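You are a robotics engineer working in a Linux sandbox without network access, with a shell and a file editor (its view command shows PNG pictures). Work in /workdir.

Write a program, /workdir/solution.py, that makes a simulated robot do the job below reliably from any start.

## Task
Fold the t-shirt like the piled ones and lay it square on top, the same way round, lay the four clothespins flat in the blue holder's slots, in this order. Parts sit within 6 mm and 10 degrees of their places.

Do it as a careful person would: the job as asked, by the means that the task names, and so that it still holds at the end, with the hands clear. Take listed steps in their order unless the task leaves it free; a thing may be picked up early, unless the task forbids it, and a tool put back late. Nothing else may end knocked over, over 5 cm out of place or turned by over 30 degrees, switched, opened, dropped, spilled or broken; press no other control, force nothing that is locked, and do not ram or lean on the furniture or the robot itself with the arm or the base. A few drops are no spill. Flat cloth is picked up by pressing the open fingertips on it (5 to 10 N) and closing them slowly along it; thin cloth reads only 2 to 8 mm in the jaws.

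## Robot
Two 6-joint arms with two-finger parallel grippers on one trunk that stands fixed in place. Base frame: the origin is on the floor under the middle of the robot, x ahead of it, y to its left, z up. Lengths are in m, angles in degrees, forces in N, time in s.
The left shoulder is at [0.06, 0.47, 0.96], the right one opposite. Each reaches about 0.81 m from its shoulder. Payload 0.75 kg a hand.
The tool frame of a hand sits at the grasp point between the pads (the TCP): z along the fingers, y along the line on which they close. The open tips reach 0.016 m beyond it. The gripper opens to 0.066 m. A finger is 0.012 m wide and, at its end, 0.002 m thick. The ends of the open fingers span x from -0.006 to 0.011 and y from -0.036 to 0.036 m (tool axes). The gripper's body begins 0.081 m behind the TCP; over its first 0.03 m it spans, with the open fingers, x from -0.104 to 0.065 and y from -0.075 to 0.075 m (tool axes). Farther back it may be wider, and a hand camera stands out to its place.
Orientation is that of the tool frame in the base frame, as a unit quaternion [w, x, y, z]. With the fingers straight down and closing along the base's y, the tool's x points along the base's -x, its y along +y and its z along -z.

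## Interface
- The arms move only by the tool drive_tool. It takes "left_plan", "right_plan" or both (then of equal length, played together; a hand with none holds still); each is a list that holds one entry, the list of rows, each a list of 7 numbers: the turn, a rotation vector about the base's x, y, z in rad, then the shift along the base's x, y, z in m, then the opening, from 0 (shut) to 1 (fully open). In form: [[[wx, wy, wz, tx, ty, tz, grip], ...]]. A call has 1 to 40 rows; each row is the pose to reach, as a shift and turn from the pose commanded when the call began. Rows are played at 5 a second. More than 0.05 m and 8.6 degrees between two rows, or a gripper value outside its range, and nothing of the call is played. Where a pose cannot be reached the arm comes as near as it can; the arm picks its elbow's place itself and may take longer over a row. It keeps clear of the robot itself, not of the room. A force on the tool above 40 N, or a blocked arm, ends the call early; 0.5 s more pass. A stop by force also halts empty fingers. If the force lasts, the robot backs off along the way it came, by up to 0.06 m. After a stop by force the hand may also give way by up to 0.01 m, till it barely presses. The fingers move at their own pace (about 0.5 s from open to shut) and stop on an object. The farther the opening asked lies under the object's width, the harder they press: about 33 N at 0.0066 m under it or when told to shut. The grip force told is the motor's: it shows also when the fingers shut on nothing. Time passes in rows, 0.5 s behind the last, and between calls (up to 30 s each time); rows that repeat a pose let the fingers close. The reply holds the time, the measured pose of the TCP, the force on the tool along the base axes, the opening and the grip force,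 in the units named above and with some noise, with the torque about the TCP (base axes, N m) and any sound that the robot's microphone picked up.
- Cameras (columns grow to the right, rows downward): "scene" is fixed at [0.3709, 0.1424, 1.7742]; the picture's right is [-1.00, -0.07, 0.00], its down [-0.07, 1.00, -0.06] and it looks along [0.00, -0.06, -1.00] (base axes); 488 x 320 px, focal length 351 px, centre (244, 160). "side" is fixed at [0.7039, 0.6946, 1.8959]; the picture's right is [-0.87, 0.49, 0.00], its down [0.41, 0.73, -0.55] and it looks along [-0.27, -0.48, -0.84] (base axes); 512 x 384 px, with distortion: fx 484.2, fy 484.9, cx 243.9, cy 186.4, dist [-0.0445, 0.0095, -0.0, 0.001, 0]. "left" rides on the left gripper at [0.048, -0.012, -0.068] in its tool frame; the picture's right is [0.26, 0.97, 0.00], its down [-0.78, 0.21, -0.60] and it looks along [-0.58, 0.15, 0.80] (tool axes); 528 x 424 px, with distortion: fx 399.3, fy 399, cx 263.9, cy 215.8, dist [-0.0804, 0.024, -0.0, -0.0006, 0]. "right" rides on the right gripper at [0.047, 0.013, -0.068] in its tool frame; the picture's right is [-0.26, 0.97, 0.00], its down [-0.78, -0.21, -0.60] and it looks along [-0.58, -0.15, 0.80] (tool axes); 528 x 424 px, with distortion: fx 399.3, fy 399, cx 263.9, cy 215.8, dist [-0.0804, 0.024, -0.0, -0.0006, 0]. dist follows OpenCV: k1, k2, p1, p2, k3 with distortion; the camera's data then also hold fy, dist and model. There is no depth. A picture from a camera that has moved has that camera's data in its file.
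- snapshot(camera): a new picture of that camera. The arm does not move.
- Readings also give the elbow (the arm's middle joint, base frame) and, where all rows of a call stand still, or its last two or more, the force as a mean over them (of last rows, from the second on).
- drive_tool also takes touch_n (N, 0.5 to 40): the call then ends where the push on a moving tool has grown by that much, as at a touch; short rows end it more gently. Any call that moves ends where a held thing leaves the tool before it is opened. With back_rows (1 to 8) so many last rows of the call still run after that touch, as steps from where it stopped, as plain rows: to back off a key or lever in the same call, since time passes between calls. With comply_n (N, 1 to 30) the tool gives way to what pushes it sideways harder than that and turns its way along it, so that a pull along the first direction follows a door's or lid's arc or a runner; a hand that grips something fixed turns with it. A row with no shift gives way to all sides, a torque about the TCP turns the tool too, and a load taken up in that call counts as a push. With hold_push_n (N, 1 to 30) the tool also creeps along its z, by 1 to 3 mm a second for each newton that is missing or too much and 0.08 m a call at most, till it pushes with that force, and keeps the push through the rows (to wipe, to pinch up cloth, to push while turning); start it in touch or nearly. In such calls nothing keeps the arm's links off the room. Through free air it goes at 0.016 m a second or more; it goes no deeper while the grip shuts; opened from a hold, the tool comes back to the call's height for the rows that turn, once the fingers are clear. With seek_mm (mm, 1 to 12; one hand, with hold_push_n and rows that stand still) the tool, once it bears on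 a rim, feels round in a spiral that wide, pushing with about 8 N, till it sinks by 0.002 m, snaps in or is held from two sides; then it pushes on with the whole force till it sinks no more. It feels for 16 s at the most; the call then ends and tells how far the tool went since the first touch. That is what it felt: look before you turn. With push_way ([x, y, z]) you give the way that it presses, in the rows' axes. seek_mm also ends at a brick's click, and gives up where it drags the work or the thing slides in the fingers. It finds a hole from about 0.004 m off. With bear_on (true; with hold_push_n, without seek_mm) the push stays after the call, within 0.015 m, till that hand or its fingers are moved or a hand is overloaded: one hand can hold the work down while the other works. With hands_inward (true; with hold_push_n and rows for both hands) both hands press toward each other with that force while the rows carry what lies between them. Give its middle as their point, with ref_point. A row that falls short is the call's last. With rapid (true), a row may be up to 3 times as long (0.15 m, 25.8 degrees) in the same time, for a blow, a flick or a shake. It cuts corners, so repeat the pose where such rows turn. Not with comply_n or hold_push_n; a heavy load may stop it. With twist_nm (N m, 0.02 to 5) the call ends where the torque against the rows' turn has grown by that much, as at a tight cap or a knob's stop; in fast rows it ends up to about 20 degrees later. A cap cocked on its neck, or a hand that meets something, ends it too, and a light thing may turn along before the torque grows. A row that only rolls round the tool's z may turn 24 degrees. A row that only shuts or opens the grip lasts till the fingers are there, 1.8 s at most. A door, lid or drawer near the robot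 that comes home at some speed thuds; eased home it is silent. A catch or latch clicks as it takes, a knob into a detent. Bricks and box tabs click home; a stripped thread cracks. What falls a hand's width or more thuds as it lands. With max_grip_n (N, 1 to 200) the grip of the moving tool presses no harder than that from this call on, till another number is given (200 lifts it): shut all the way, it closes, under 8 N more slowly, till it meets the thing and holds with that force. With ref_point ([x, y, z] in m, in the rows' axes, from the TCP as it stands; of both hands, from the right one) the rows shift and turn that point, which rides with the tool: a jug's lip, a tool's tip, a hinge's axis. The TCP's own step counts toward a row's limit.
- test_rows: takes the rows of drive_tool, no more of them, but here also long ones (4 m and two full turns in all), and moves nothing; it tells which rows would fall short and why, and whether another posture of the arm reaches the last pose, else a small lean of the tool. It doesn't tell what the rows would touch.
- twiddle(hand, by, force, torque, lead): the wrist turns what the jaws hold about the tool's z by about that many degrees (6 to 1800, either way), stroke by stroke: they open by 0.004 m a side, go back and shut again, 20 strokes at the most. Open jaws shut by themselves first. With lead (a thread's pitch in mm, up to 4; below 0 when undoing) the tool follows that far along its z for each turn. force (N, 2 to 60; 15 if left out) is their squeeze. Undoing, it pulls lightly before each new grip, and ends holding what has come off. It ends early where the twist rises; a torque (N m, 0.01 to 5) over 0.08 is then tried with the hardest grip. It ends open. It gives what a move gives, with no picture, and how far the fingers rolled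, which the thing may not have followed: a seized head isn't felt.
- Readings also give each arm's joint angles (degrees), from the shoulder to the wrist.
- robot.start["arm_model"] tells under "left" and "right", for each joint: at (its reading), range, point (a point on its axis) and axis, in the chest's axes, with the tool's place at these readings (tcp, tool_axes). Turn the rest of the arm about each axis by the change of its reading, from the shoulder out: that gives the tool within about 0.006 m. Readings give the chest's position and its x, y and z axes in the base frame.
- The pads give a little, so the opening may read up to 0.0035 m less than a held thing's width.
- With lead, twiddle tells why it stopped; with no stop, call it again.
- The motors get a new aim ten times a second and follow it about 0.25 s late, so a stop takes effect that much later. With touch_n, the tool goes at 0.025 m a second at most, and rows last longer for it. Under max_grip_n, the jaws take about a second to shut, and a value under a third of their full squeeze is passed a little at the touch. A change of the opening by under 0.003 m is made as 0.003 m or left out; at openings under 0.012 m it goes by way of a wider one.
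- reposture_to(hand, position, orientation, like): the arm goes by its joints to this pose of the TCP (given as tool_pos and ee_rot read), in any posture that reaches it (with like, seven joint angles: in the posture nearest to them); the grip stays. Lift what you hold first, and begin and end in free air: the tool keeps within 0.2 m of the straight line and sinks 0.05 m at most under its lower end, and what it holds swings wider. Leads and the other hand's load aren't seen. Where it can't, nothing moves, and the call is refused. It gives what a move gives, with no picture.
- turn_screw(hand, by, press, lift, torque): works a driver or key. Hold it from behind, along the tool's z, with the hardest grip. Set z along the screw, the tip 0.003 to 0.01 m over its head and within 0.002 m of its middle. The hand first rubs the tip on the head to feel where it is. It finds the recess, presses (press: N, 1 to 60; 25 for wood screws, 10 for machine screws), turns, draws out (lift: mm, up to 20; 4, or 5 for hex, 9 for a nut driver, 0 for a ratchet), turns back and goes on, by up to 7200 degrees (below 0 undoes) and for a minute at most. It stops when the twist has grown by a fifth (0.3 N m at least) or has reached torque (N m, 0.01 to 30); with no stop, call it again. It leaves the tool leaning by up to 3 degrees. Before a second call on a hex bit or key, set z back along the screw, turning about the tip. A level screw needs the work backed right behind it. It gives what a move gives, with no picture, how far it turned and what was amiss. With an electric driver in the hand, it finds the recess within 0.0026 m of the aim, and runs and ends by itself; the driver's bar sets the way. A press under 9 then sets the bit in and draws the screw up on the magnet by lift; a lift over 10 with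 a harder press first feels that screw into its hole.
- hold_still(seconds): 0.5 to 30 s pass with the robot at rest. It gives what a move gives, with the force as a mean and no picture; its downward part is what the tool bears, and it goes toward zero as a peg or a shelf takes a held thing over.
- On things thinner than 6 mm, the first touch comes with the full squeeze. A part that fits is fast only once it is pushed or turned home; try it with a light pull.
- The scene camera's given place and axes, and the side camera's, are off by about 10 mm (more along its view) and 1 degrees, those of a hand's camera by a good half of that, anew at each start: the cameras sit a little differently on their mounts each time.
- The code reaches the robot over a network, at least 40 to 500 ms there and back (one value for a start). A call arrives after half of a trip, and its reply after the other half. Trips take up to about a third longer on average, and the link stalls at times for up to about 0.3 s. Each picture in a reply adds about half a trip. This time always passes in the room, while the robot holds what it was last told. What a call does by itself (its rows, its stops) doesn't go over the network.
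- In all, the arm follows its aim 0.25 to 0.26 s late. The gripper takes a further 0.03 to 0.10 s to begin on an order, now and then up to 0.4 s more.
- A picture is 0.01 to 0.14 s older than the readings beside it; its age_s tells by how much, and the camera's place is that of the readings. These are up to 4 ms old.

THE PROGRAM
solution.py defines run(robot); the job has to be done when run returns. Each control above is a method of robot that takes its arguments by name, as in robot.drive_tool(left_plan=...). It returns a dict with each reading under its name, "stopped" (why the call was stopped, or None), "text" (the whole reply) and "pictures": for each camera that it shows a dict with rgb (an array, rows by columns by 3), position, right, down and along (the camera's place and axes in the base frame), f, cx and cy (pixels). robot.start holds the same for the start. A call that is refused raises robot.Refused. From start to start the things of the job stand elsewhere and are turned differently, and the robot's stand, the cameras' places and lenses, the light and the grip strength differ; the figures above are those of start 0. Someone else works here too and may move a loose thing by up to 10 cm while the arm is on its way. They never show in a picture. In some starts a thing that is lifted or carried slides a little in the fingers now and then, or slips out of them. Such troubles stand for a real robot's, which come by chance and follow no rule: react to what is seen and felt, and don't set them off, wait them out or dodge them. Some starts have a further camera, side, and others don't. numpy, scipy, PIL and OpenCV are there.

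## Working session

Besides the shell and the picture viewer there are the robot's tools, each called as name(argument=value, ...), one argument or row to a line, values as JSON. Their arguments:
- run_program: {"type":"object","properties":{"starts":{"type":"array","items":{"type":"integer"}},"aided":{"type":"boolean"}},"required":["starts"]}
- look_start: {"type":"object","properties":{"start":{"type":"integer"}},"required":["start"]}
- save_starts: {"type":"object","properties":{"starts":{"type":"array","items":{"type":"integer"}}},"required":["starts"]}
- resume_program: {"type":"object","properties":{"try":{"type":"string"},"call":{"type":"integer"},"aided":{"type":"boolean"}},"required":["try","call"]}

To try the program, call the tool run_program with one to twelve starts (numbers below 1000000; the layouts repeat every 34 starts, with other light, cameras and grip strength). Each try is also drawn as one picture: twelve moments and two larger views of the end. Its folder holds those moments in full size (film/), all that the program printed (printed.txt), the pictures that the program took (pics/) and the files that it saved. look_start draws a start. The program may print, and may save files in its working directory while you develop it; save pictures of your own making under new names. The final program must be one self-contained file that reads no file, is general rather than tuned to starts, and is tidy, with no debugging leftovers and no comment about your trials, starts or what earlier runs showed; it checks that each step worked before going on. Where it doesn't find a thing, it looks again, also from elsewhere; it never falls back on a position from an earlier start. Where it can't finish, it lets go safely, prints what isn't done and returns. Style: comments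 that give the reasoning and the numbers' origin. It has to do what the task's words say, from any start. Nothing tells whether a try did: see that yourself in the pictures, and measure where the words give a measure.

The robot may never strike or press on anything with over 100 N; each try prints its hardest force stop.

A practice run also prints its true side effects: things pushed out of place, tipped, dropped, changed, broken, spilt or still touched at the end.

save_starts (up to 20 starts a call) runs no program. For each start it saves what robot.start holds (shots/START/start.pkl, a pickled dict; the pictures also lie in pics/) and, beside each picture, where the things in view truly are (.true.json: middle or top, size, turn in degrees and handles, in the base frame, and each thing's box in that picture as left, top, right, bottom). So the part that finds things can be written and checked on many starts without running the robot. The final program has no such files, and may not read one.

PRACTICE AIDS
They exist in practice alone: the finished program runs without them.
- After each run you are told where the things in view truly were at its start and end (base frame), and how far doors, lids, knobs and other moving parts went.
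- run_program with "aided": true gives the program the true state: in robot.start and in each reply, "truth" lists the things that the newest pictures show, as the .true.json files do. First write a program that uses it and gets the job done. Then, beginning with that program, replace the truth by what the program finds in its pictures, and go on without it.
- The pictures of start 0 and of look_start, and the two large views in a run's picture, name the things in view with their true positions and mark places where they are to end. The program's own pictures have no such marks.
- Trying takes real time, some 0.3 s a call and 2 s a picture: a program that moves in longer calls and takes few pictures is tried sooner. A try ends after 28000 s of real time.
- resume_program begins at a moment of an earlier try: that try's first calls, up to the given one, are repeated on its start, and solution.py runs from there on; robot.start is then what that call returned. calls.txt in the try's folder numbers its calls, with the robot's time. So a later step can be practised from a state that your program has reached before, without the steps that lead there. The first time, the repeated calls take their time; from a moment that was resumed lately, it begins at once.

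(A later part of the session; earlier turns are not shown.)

```bash
cd /workdir && ls && ls dev runs && cat build.py && cat dev/base.py
```

```text
build.py
dev
ids.json
layouts.txt
log.txt
m.py
mont.py
pics
runs
shots
show.py
solution.py
start0
t.py
dev:
base.py
cam.py
e1.py
e2.py
e3.py
e4.py
e5.py
kin.py

runs:
003_start3
004_start2
005_start12
005_start25
005_start3
005_start8
006_start17
006_start18
006_start20
006_start24
006_start30
006_start33
006_start6
006_start9
007_start17
007_start20
007_start30
007_start6
008_start11
008_start29
"""build.py part... : joins dev parts into solution.py; START_ID maps practice starts to experiment variants"""
import sys,glob,pickle,os,json
if not os.path.exists('ids.json'): json.dump({},open('ids.json','w'))
ids=json.load(open('ids.json'))
for f in glob.glob('shots/*/start.pkl'):
    s=int(f.split('/')[1])
    if s not in ids.values():
        ids['%.4f_%.4f_%.4f'%tuple(pickle.load(open(f,'rb'))['pictures']['scene']['position'])]=s
json.dump(ids,open('ids.json','w'))
src=''.join(open(f'dev/{p}.py').read()+'\n' for p in sys.argv[1:])
if 'start_id(' in src:
    src+=f"\nIDS={ids}\ndef start_id(robot):\n    return IDS.get('%.4f_%.4f_%.4f'%tuple(robot.start['pictures']['scene']['position']),-1)\n"
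compile(src,'solution.py','exec')
open('solution.py','w').write(src)
import time, json, pickle
import numpy as np, cv2
from scipy.spatial.transform import Rotation as Rot

LOG = open('log.txt', 'w')
def log(*a): print(*a, file=LOG, flush=True)
EZ = np.array([0, 0, 1.0])
DOWN = np.diag([-1.0, 1.0, -1.0])
SHOULDER = {'left': np.array([0.06, 0.47, 0.96]), 'right': np.array([0.06, -0.47, 0.96])}
def rz(d): return Rot.from_euler('z', d, degrees=True).as_matrix()
def hd(d): return np.array([np.cos(np.radians(d)), np.sin(np.radians(d)), 0.0])
def heading(v): return float(np.degrees(np.arctan2(v[1], v[0])))
def wrap(a, p=360.0): return (a + p / 2) % p - p / 2
def quat_R(q): return Rot.from_quat([q[1], q[2], q[3], q[0]]).as_matrix()
def lean_R(lean, toward): return Rot.from_rotvec(hd(toward - 90) * np.radians(lean)).as_matrix()
def tool_R(yaw=0.0, lean=0.0, toward=None):
    return lean_R(lean, yaw if toward is None else toward) @ rz(yaw) @ DOWN
def slerp(R0, R1, f): return Rot.from_rotvec(Rot.from_matrix(R1 @ R0.T).as_rotvec() * f).as_matrix() @ R0
def spare(h, tip, R):
    w = np.asarray(tip) - R[:, 2] * 0.216 - SHOULDER[h]
    r, z = np.hypot(w[0], w[1]), w[2]
    if z < 0.09: return 0.302 + np.sqrt(max(0.09 - (z - 0.046) ** 2, 0)) - r - 0.004
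    return 0.598 - np.hypot(r, z)
def reachable(h, tip, R, margin=0.015):
    a = heading(np.asarray(tip) - SHOULDER[h])
    for lean in np.arange(0, 60, 1.0):
        R1 = lean_R(lean, a) @ R
        if spare(h, tip, R1) >= margin: break
    return R1

class Arms:
    def __init__(s, robot):
        s.robot = robot; s.last = robot.start; s.n = 0
        s.grip = {h: float(np.clip(s.last[h + '_finger_gap'] / 0.066, 0, 1)) for h in ('left', 'right')}
        for h in s.grip:
            if s.last[h + '_grasp_force'] > 2: s.grip[h] = 0.0
        s.truth = s.last.get('truth')
    def pos(s, h): return np.array(s.last[h + '_tool_pos'])
    def rot(s, h): return quat_R(s.last[h + '_ee_rot'])
    def tip(s, h): return s.pos(h) + s.rot(h)[:, 2] * 0.016
    def gap(s, h): return s.last[h + '_finger_gap']
    def show(s, h, tag=''):
        r = s.last
        log(f"{tag} #{s.n} t={r['clock']} w={time.time()%10000:.0f} {h[0]} tip={s.tip(h).round(4)} z={s.rot(h)[:,2].round(2)} F={r[h+'_contact_force']} gap={r[h+'_finger_gap']} gf={r[h+'_grasp_force']} {(r['stopped'] or '')[:70]}")
    def rows(s, h, way, step=0.03, astep=7.0):
        t, R, g = s.tip(h), s.rot(h), s.grip[h]
        out = []
        for w in way:
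            t1 = t if w[0] is None else np.array(w[0], float)
            R1 = R if len(w) < 2 or w[1] is None else w[1]
            g1 = g if len(w) < 3 or w[2] is None else w[2]
            rv = Rot.from_matrix(R1 @ R.T).as_rotvec()
            n = max(1, int(np.ceil(np.linalg.norm(t1 - t) / step)), int(np.ceil(np.degrees(np.linalg.norm(rv)) / astep)))
            for k in range(1, n + 1):
                f = k / n
                Rk = Rot.from_rotvec(rv * f).as_matrix() @ R
                out.append((t + (t1 - t) * f - Rk[:, 2] * 0.016, Rk, g + (g1 - g) * f))
            t, R, g = t1, R1, g1
        return out
    def play(s, plans, **kw):
        n = max(len(v) for v in plans.values())
        plans = {h: v + [v[-1]] * (n - len(v)) for h, v in plans.items()}
        ref = {h: (s.pos(h), s.rot(h)) for h in plans}
        for i in range(0, n, 40):
            args = {}
            for h, v in plans.items():
                p0, R0 = ref[h]
                args[h + '_plan'] = [[[*map(float, Rot.from_matrix(R @ R0.T).as_rotvec()), *map(float, p - p0), float(np.clip(g,0,1))] for p, R, g in v[i:i + 40]]]
                ref[h] = v[i:i + 40][-1][:2]; s.grip[h] = v[i:i + 40][-1][2]
            s.last = s.robot.drive_tool(**args, **kw); s.n += 1
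            extra = [l for l in s.last['text'].split('\n') if ':' not in l[:32] and 'joints allow' not in l and 'as much as was asked' not in l]
            if extra: log('   text:', ' | '.join(extra)[:300])
            if s.last['stopped']: break
        return s.last
    def go(s, h, way, step=0.04, astep=8.0, **kw):
        return s.play({h: s.rows(h, way, step, astep)}, **kw)
    def raw(s, h, rows, **kw):
        s.last = s.robot.drive_tool(**{h + '_plan': [[list(map(float, r)) for r in rows]]}, **kw); s.n += 1
        s.grip[h] = rows[-1][6]
        return s.last
    def snap(s, cam, tag=None):
        r = s.robot.snapshot(camera=cam); s.n += 1
        s.truth = r.get('truth')
        p = r['pictures'][cam]
        if tag:
            pickle.dump(dict(pic=p, truth=s.truth, read={k: v for k, v in s.last.items() if k not in ('pictures', 'truth', 'text')}), open(f'{tag}_{cam}.pkl', 'wb'))
        return p
def thing(truth, name):
    if isinstance(truth, dict): truth = truth['things']
    return [t for t in truth or [] if t['name'] == name]

class Frame:
    def __init__(s, o, yaw): s.o, s.yaw, s.eu, s.ev = np.array([o[0], o[1], 0.74]), yaw, hd(yaw), hd(yaw + 90)
    def __call__(s, u, v, z=0.0): return s.o + s.eu * u + s.ev * v + EZ * z
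    def uv(s, p): return np.array([(p - s.o) @ s.eu, (p - s.o) @ s.ev, p[2] - s.o[2]])
def true_frame(truth):
    sh = thing(truth, 'orange t-shirt')[0]
    oc = np.array(sh['own_corners']); o = (oc[0] + oc[1]) / 2
    return Frame(o, heading(np.array(sh['neck']) - o))
def report(A, S, tag):
    sh = thing(A.truth, 'orange t-shirt')
    if not sh: log(tag, 'no truth'); return
    sh = sh[0]
    log('>>', tag, [tuple(int(round(1000 * x)) for x in S.uv(np.array(p))) for p in sh['own_corners'] + [sh['neck']]], sh['lies_open'], sh['top_z'])

def touch_down(A, h, c, R, op, top=0.0):
    """c: point on the surface"""
    A.go(h, [(c + EZ * 0.05, R, op)])
    A.go(h, [(c + EZ * (0.015 + top), R, op)])
    d = c - A.tip(h)
    A.raw(h, [[0, 0, 0, d[0], d[1], -0.005 * k, op] for k in range(1, 9)], touch_n=3); A.show(h, 'touch')
def pinch(A, h, op, push=6, n=5):
    wig = A.rot(h)[:, 0] * [1, 1, 0] * 0.0003
    A.raw(h, [[0, 0, 0, 0, 0, 0, op]] * 2 + [[0, 0, 0, *(wig * (k % 2 * 2 - 1)), op * (1 - k / n)] for k in range(1, n + 1)] + [[0, 0, 0, *(wig * 0), 0]], hold_push_n=push, push_way=[0, 0, -1]); A.show(h, 'pinch')
```

```bash
cd /workdir && cat dev/cam.py dev/kin.py && cat dev/e3.py dev/e4.py && cat show.py mont.py m.py
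```

```text
def project(pic, P):
    P = np.asarray(P, float) - pic['position']
    z = P @ pic['along']; zz = np.maximum(z, 1e-3); x = P @ pic['right'] / zz; y = P @ pic['down'] / zz
    if 'dist' in pic:
        k1, k2, p1, p2, k3 = pic['dist']; r2 = np.minimum(x * x + y * y, 1.5)
        g = 1 + k1 * r2 + k2 * r2 ** 2 + k3 * r2 ** 3
        x, y = x * g + 2 * p1 * x * y + p2 * (r2 + 2 * x * x), y * g + p1 * (r2 + 2 * y * y) + 2 * p2 * x * y
    uv = np.stack([pic['cx'] + pic['f'] * x, pic['cy'] + pic.get('fy', pic['f']) * y], -1)
    return np.clip(uv, -1e4, 1e4)
def unproject(pic, uv):
    K = np.array([[pic['f'], 0, pic['cx']], [0, pic.get('fy', pic['f']), pic['cy']], [0, 0, 1]], float)
    n = cv2.undistortPoints(np.asarray(uv, float).reshape(-1, 1, 2), K, np.array(pic.get('dist', [0] * 5), float)).reshape(-1, 2)
    return np.c_[n, np.ones(len(n))]
def axes(pic): return np.stack([pic['right'], pic['down'], pic['along']], 1)
def on_plane(pic, uv, z):
    d = unproject(pic, uv) @ axes(pic).T
    return pic['position'] + d * ((z - pic['position'][2]) / np.minimum(d[:, 2], -1e-3))[:, None]
def moved(pic, dp=(0, 0, 0), rv=(0, 0, 0)):
    Q = Rot.from_rotvec(rv).as_matrix()
    return dict(pic, position=pic['position'] + dp, right=Q @ pic['right'], down=Q @ pic['down'], along=Q @ pic['along'])
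def ortho(pic, z=0.742, x=(0.15, 0.95), y=(-0.45, 0.8), res=0.001):
    xs = np.arange(x[1], x[0], -res); ys = np.arange(y[1], y[0], -res)
    Y, X = np.meshgrid(ys, xs)
    uv = project(pic, np.stack([X, Y, np.full_like(X, z)], -1)).astype(np.float32)
    return cv2.remap(pic['rgb'], uv[..., 0], uv[..., 1], cv2.INTER_CUBIC)
def classes(rgb):
    f = cv2.GaussianBlur(rgb.astype(np.float32), (0, 0), 0.8); R, G, B = f[..., 0], f[..., 1], f[..., 2]
    red = (R - G) / (R + G + 30)
    cloth = (red > 0.125) & (R > 60)
    table = (red < 0.07) & (G > 85) & (B < G + 15)
    return cloth, table
def cloth_edge(pic):
    """pixels where cloth meets bare table"""
    cloth, table = classes(pic['rgb'])
    cloth = cv2.morphologyEx(cloth.astype(np.uint8), cv2.MORPH_OPEN, np.ones((3, 3), np.uint8))
    cs, _ = cv2.findContours(cloth, cv2.RETR_EXTERNAL, cv2.CHAIN_APPROX_NONE)
    near = cv2.dilate(table.astype(np.uint8), np.ones((7, 7), np.uint8))
    H, W = cloth.shape; out = [np.zeros((0, 2))]
    for c in cs:
        if cv2.contourArea(c) < 150: continue
        p = c[:, 0]; t = np.roll(p, -3, 0) - np.roll(p, 3, 0); t = t / np.maximum(np.linalg.norm(t, axis=1), 1e-6)[:, None]
        ok = (near[p[:, 1], p[:, 0]] > 0) & (p[:, 0] > 1) & (p[:, 1] > 1) & (p[:, 0] < W - 2) & (p[:, 1] < H - 2)
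        out.append((p + 0.4 * np.c_[-t[:, 1], t[:, 0]])[ok])
    return np.concatenate(out)
def poly_dist(P, poly):
    a = poly; d = np.roll(poly, -1, 0) - a
    w = P[:, None, :] - a[None]
    t = np.clip((w * d).sum(-1) / (d * d).sum(-1), 0, 1)
    e = w - t[..., None] * d; n = np.linalg.norm(e, axis=-1); k = n.argmin(1); i = np.arange(len(P))
    return n[i, k] * np.sign(d[k, 1] * e[i, k, 0] - d[k, 0] * e[i, k, 1])
HALF = [(0, 0.166), (0.265, 0.166), (0.250, 0.204), (0.342, 0.261), (0.3995, 0.163), (0.438, 0.067), (0.449, 0.054), (0.436, 0.026), (0.434, 0.0)]
def outline(half=HALF): return np.array([(u, -v) for u, v in half] + list(half[-2::-1]))

from scipy.optimize import least_squares
FINGER = np.array([[0.0134, 0.0144, -0.014], [0.008, -0.0002, 0.016], [-0.0021, -0.0003, 0.016], [-0.0125, 0.0023, -0.014]])
def local(pic, r, h):
    R = quat_R(r[h + '_ee_rot']); t = np.array(r[h + '_tool_pos'])
    return dict(pic, position=R.T @ (pic['position'] - t), right=R.T @ pic['right'], down=R.T @ pic['down'], along=R.T @ pic['along'])
def finger_edge(pic):
    v = cv2.GaussianBlur(pic['rgb'].max(2).astype(np.float32), (0, 0), 0.8)
    hi = cv2.dilate(v, np.ones((9, 9), np.uint8)); lo = cv2.erode(v, np.ones((9, 9), np.uint8))
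    dark = ((v < 75) | ((hi - lo > 70) & (v < (hi + lo) / 2) & (lo < 60))).astype(np.uint8)
    dark = cv2.morphologyEx(dark, cv2.MORPH_OPEN, np.ones((3, 3), np.uint8))
    cs, _ = cv2.findContours(dark, cv2.RETR_EXTERNAL, cv2.CHAIN_APPROX_NONE)
    p = np.concatenate([c[:, 0] for c in cs if cv2.contourArea(c) > 3000])
    return p[(hi[p[:, 1], p[:, 0]] > 110) & (p[:, 0] > 3) & (p[:, 0] < 524) & (p[:, 1] > 3) & (p[:, 1] < 330)].astype(float)
def fit_fingers(c, gap):
    uv = finger_edge(c); n = unproject(c, uv)[:, :2]
    def resid(x, n):
        m = moved(c, x[:3], x[3:]); out = []
        for sg in (-1, 1):
            P = ((FINGER + [0, gap / 2, 0]) * [1, sg, 1] - m['position']) @ axes(m)
            out.append(poly_dist(n, (P[:, :2] / P[:, 2:])[::-sg]))
        out = np.array(out)
        return out[abs(out).argmin(0), np.arange(len(n))] * c['f']
    x = np.zeros(6)
    for th, sc in ((60, 10), (25, 5), (10, 2), (4, 1)):
        tips = project(moved(c, x[:3], x[3:]), np.array([[0, -gap / 2, 0.016], [0, gap / 2, 0.016]]))
        keep = (abs(resid(x, n)) < th) & (np.linalg.norm(uv[:, None] - tips[None], axis=-1).min(1) < 85)
        x = least_squares(lambda x: np.r_[resid(x, n[keep]), x[:3] / 0.005, x[3:] / 0.003], x, loss='soft_l1', f_scale=sc, x_scale=0.005).x
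    return x, int((abs(resid(x, n[keep])) < 1.5).sum())
def joint_axes(model, q):
    Q, t, out = np.eye(3), np.array([0, 0, 0.96]), []
    for j in range(7):
        a, p = np.array(model['axis'][j]), np.array(model['point'][j])
        if not a.any(): continue
        out.append((Q @ p + t, Q @ a))
        T = Rot.from_rotvec(a * np.radians(q[j] - model['at'][j])).as_matrix()
        t = t + Q @ (p - T @ p); Q = Q @ T
    return out, Q @ model['tcp'] + t
MIRROR = {'left': -1.0, 'right': 1.0}
def Ry(a): return np.array([[np.cos(a), 0, np.sin(a)], [0, 1, 0], [-np.sin(a), 0, np.cos(a)]])
def Rz(a): return np.array([[np.cos(a), -np.sin(a), 0], [np.sin(a), np.cos(a), 0], [0, 0, 1]])
def fk(h, q):
    m = MIRROR[h]
    upper = Rz(m * q[0]) @ Ry(q[1]); fore = upper @ Ry(q[2])
    R = fore @ Rz(m * q[3]) @ Ry(q[4]) @ Rz(m * q[5])
    return SHOULDER[h] + upper @ [0.06, 0, 0.3] + fore[:, 2] * 0.3 + R[:, 2] * 0.2, R
def ik(h, p, R):
    m = MIRROR[h]; w = p - R[:, 2] * 0.2 - SHOULDER[h]
    turn, r = np.arctan2(w[1], w[0]), np.hypot(w[0], w[1])
    a, b, d = np.hypot(0.06, 0.3), 0.3, np.hypot(r, w[2]); crook = np.arctan2(0.06, 0.3)
    bend = np.arccos(np.clip((d * d - a * a - b * b) / (2 * a * b), -1, 1))
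    q1 = np.arctan2(r, w[2]) - np.arctan2(b * np.sin(bend), a + b * np.cos(bend)) - crook
    q2 = bend + crook
    W = (Rz(turn) @ Ry(q1 + q2)).T @ R
    return np.array([m * turn, q1, q2, m * np.arctan2(W[1, 2], W[0, 2]), np.arccos(np.clip(W[2, 2], -1, 1)), m * np.arctan2(W[2, 1], -W[2, 0])])
V = {  # s along cuff, inset, opening, closing turn, lean0, lean1, arc, end height
 9:  (0.5, 0.012, 0.45, 27, 0, 0, 0.8, 0.015),
 18: (0.5, 0.012, 0.45, 27, 30, 30, 0.8, 0.015),
 33: (0.5, 0.012, 0.45, 0, 30, 35, 0.55, 0.015),
 30: (0.25, 0.012, 0.45, 27, 0, 20, 0.8, 0.015),
 6:  (0.25, 0.012, 0.45, 27, 30, 20, 0.55, 0.015),
 24: (0.75, 0.012, 0.45, 27, 0, 20, 0.8, 0.015),
 17: (0.5, 0.012, 0.35, 27, 0, 0, 0.95, 0.015),
 20: (0.5, 0.012, 0.45, 27, 0, 0, 0.4, 0.015),
}
def side_fold(A, S, sg, s, inset, op, turn, lean0, lean1, arc, zend, F=0.0945, tag='L'):
    h = 'left'
    c = np.array([0.25, 0.203]) * (1 - s) + np.array([0.346, 0.2525]) * s + inset * np.array([0.458, -0.889])
    u, w = c
    R0 = tool_R(S.yaw + sg * (turn - 90), lean0)
    R1 = tool_R(S.yaw + sg * (-turn - 90), -lean1)
    log('spare', spare(h, S(u, sg * w), R0))
    touch_down(A, h, S(u, sg * w), R0, op)
    A.snap(h, tag + '0')
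    pinch(A, h, op)
    r = w - F
    def way(a0, a1):
        out = []
        for a in np.arange(a0, a1 + 1, 15):
            p = S(u, sg * (F + r * np.cos(np.radians(a))), arc * r * np.sin(np.radians(a)) + zend)
            out.append((p, reachable(h, p, slerp(R0, R1, a / 180))))
        return out
    A.go(h, way(15, 90)); A.show(h, 'top')
    A.snap('side', tag + '1'); report(A, S, 'top')
    A.go(h, way(105, 165)); A.go(h, way(180, 180)); A.show(h, 'down')
    A.snap(h, tag + '2'); A.snap('side', tag + '2'); report(A, S, 'down')
    A.raw(h, [[0,0,0,0,0,0,op]] + [[0,0,0,*(-sg * S.ev * 0.006 * k + EZ * 0.008 * k), op] for k in range(1,5)]); A.show(h, 'open')
def view(A, S, tag, u=0.25, v=0.0):
    h = 'left'
    R = tool_R(S.yaw - 15, -5)
    p = S(u - 0.12, v, 0.36)
    A.go(h, [(A.tip(h) + EZ * 0.05,), (p, reachable(h, p, R), 1)])
    A.snap(h, tag); A.snap('scene', tag); report(A, S, tag)
def run(robot):
    A = Arms(robot)
    S = true_frame(robot.start['truth'])
    v = V[start_id(robot)]; log(v)
    view(A, S, 'V0')
    side_fold(A, S, 1, *v)
    view(A, S, 'V1')
def look_pose(target, dist, yaw, lean, h):
    R = tool_R(yaw, lean)
    ray = R @ np.array([-0.42, 0.15 if h == 'left' else -0.15, 0.89]); cam = R @ np.array([0.048, 0, -0.084])
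    return target - ray * dist - cam, R
def run(robot):
    A = Arms(robot)
    pickle.dump(robot.start['arm_model'], open('model.pkl', 'wb'))
    S = true_frame(robot.start['truth'])
    k = 0
    for h, views in (('left', [(0.2, 0, 0.42, -15, -10), (0.25, 0.1, 0.3, -60, 0), (0.25, 0.1, 0.25, -100, -10), (0.1, -0.05, 0.3, -90, -20), (0.02, 0.1, 0.25, 0, -20), (0.02, 0.12, 0.2, 80, -10), (0.3, 0.17, 0.2, 0, 10), (0.3, -0.17, 0.25, -20, 20), (0.28, 0.1, 0.3, 60, 0), (0.4, 0, 0.35, 0, 15), (0.02, -0.1, 0.25, -30, 0)]),
                     ('right', [(0.2, -0.1, 0.45, 45, 10), (0.2, -0.1, 0.45, 80, 10), (0.25, -0.15, 0.45, 20, 20), (0.05, -0.12, 0.3, 90, 0), (0.05, -0.12, 0.3, 130, 0), (0.15, -0.1, 0.5, 70, 25), (0.3, -0.2, 0.3, 40, 25)])):
        for u, v, d, yaw, lean in views:
            p, R = look_pose(S(u, v), d, yaw, lean, h)
            A.go(h, [(p, reachable(h, p, R))], step=0.04, astep=8); A.raw(h, [[0,0,0,0,0,0,1]])
            A.show(h, 'view'); A.snap(h, f'C{k:02d}'); k += 1
        if h == 'left': A.go(h, [([0.3, 0.5, 1.0], tool_R(0))])
"""show.py run tag[,tag..] [starts..]: rectified views around the shirt"""
import sys,glob,pickle,os,numpy as np,cv2
exec(open('dev/cam.py').read())
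from mont import mont
run,tags=sys.argv[1],sys.argv[2].split(',')
dirs=[f'runs/{run}_start{s}' for s in sys.argv[3:]] or sorted(glob.glob(f'runs/{run}_*'))
res=float(os.environ.get('RES',0.0015)); W=float(os.environ.get('W',0.29)); L=float(os.environ.get('L',0.27)); Z=float(os.environ.get('Z',0.745))
ims=[]
for d in dirs:
  for tag in tags:
    f=f'{d}/{tag}.pkl'
    if not os.path.exists(f): ims.append(np.zeros((10,10,3),np.uint8)); continue
    D=pickle.load(open(f,'rb'))
    if os.environ.get('RAW'):
        im=cv2.resize(D['pic']['rgb'],None,fx=float(os.environ['RAW']),fy=float(os.environ['RAW']),interpolation=cv2.INTER_AREA)
    else:
        sh=[t for t in D['truth'] or [] if t['name']=='orange t-shirt']
        c=sh[0]['centre'] if sh else D.get('at',[0.53,0.28])
        im=ortho(D['pic'],Z,(c[0]-L,c[0]+L),(c[1]-W,c[1]+W),res)
    cv2.putText(im,d.split('start')[1]+' '+tag,(3,14),0,0.5,(255,0,255),1); ims.append(im)
mont(ims,int(os.environ.get('C',4)),'pics/a.png')
import pickle,sys,numpy as np,cv2
def load(s): return pickle.load(open(f'shots/{s}/start.pkl','rb'))
def mont(ims,cols,path,scale=1):
    h=max(i.shape[0] for i in ims); w=max(i.shape[1] for i in ims)
    rows=(len(ims)+cols-1)//cols
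    M=np.zeros((rows*h,cols*w,3),np.uint8)
    for k,i in enumerate(ims):
        r,c=divmod(k,cols); M[r*h:r*h+i.shape[0],c*w:c*w+i.shape[1]]=i
    if scale!=1: M=cv2.resize(M,None,fx=scale,fy=scale,interpolation=cv2.INTER_CUBIC)
    cv2.imwrite(path,M[:,:,::-1])
if __name__=='__main__':
    for g in range(0,40,12):
        ims=[]
        for s in range(g,min(g+12,40)):
            im=load(s)['pictures']['scene']['rgb'].copy()
            cv2.putText(im,str(s),(5,20),0,0.7,(255,0,255),2); ims.append(im)
        mont(ims,3,f'pics/m_scene{g}.png')
#!/usr/bin/env python3
"""m.py out cols scale files..."""
import sys,cv2,numpy as np,os
out,cols,scale=sys.argv[1],int(sys.argv[2]),float(sys.argv[3])
ims=[]
for f in sys.argv[4:]:
    im=cv2.imread(f)
    if scale!=1: im=cv2.resize(im,None,fx=scale,fy=scale,interpolation=cv2.INTER_AREA if scale<1 else cv2.INTER_CUBIC)
    cv2.putText(im,os.path.basename(f)[:-4],(3,14),0,0.5,(255,0,255),1); ims.append(im)
h=max(i.shape[0] for i in ims); w=max(i.shape[1] for i in ims); rows=(len(ims)+cols-1)//cols
M=np.zeros((rows*h,cols*w,3),np.uint8)
for k,i in enumerate(ims):
    r,c=divmod(k,cols); M[r*h:r*h+i.shape[0],c*w:c*w+i.shape[1]]=i
cv2.imwrite(out,M)
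```

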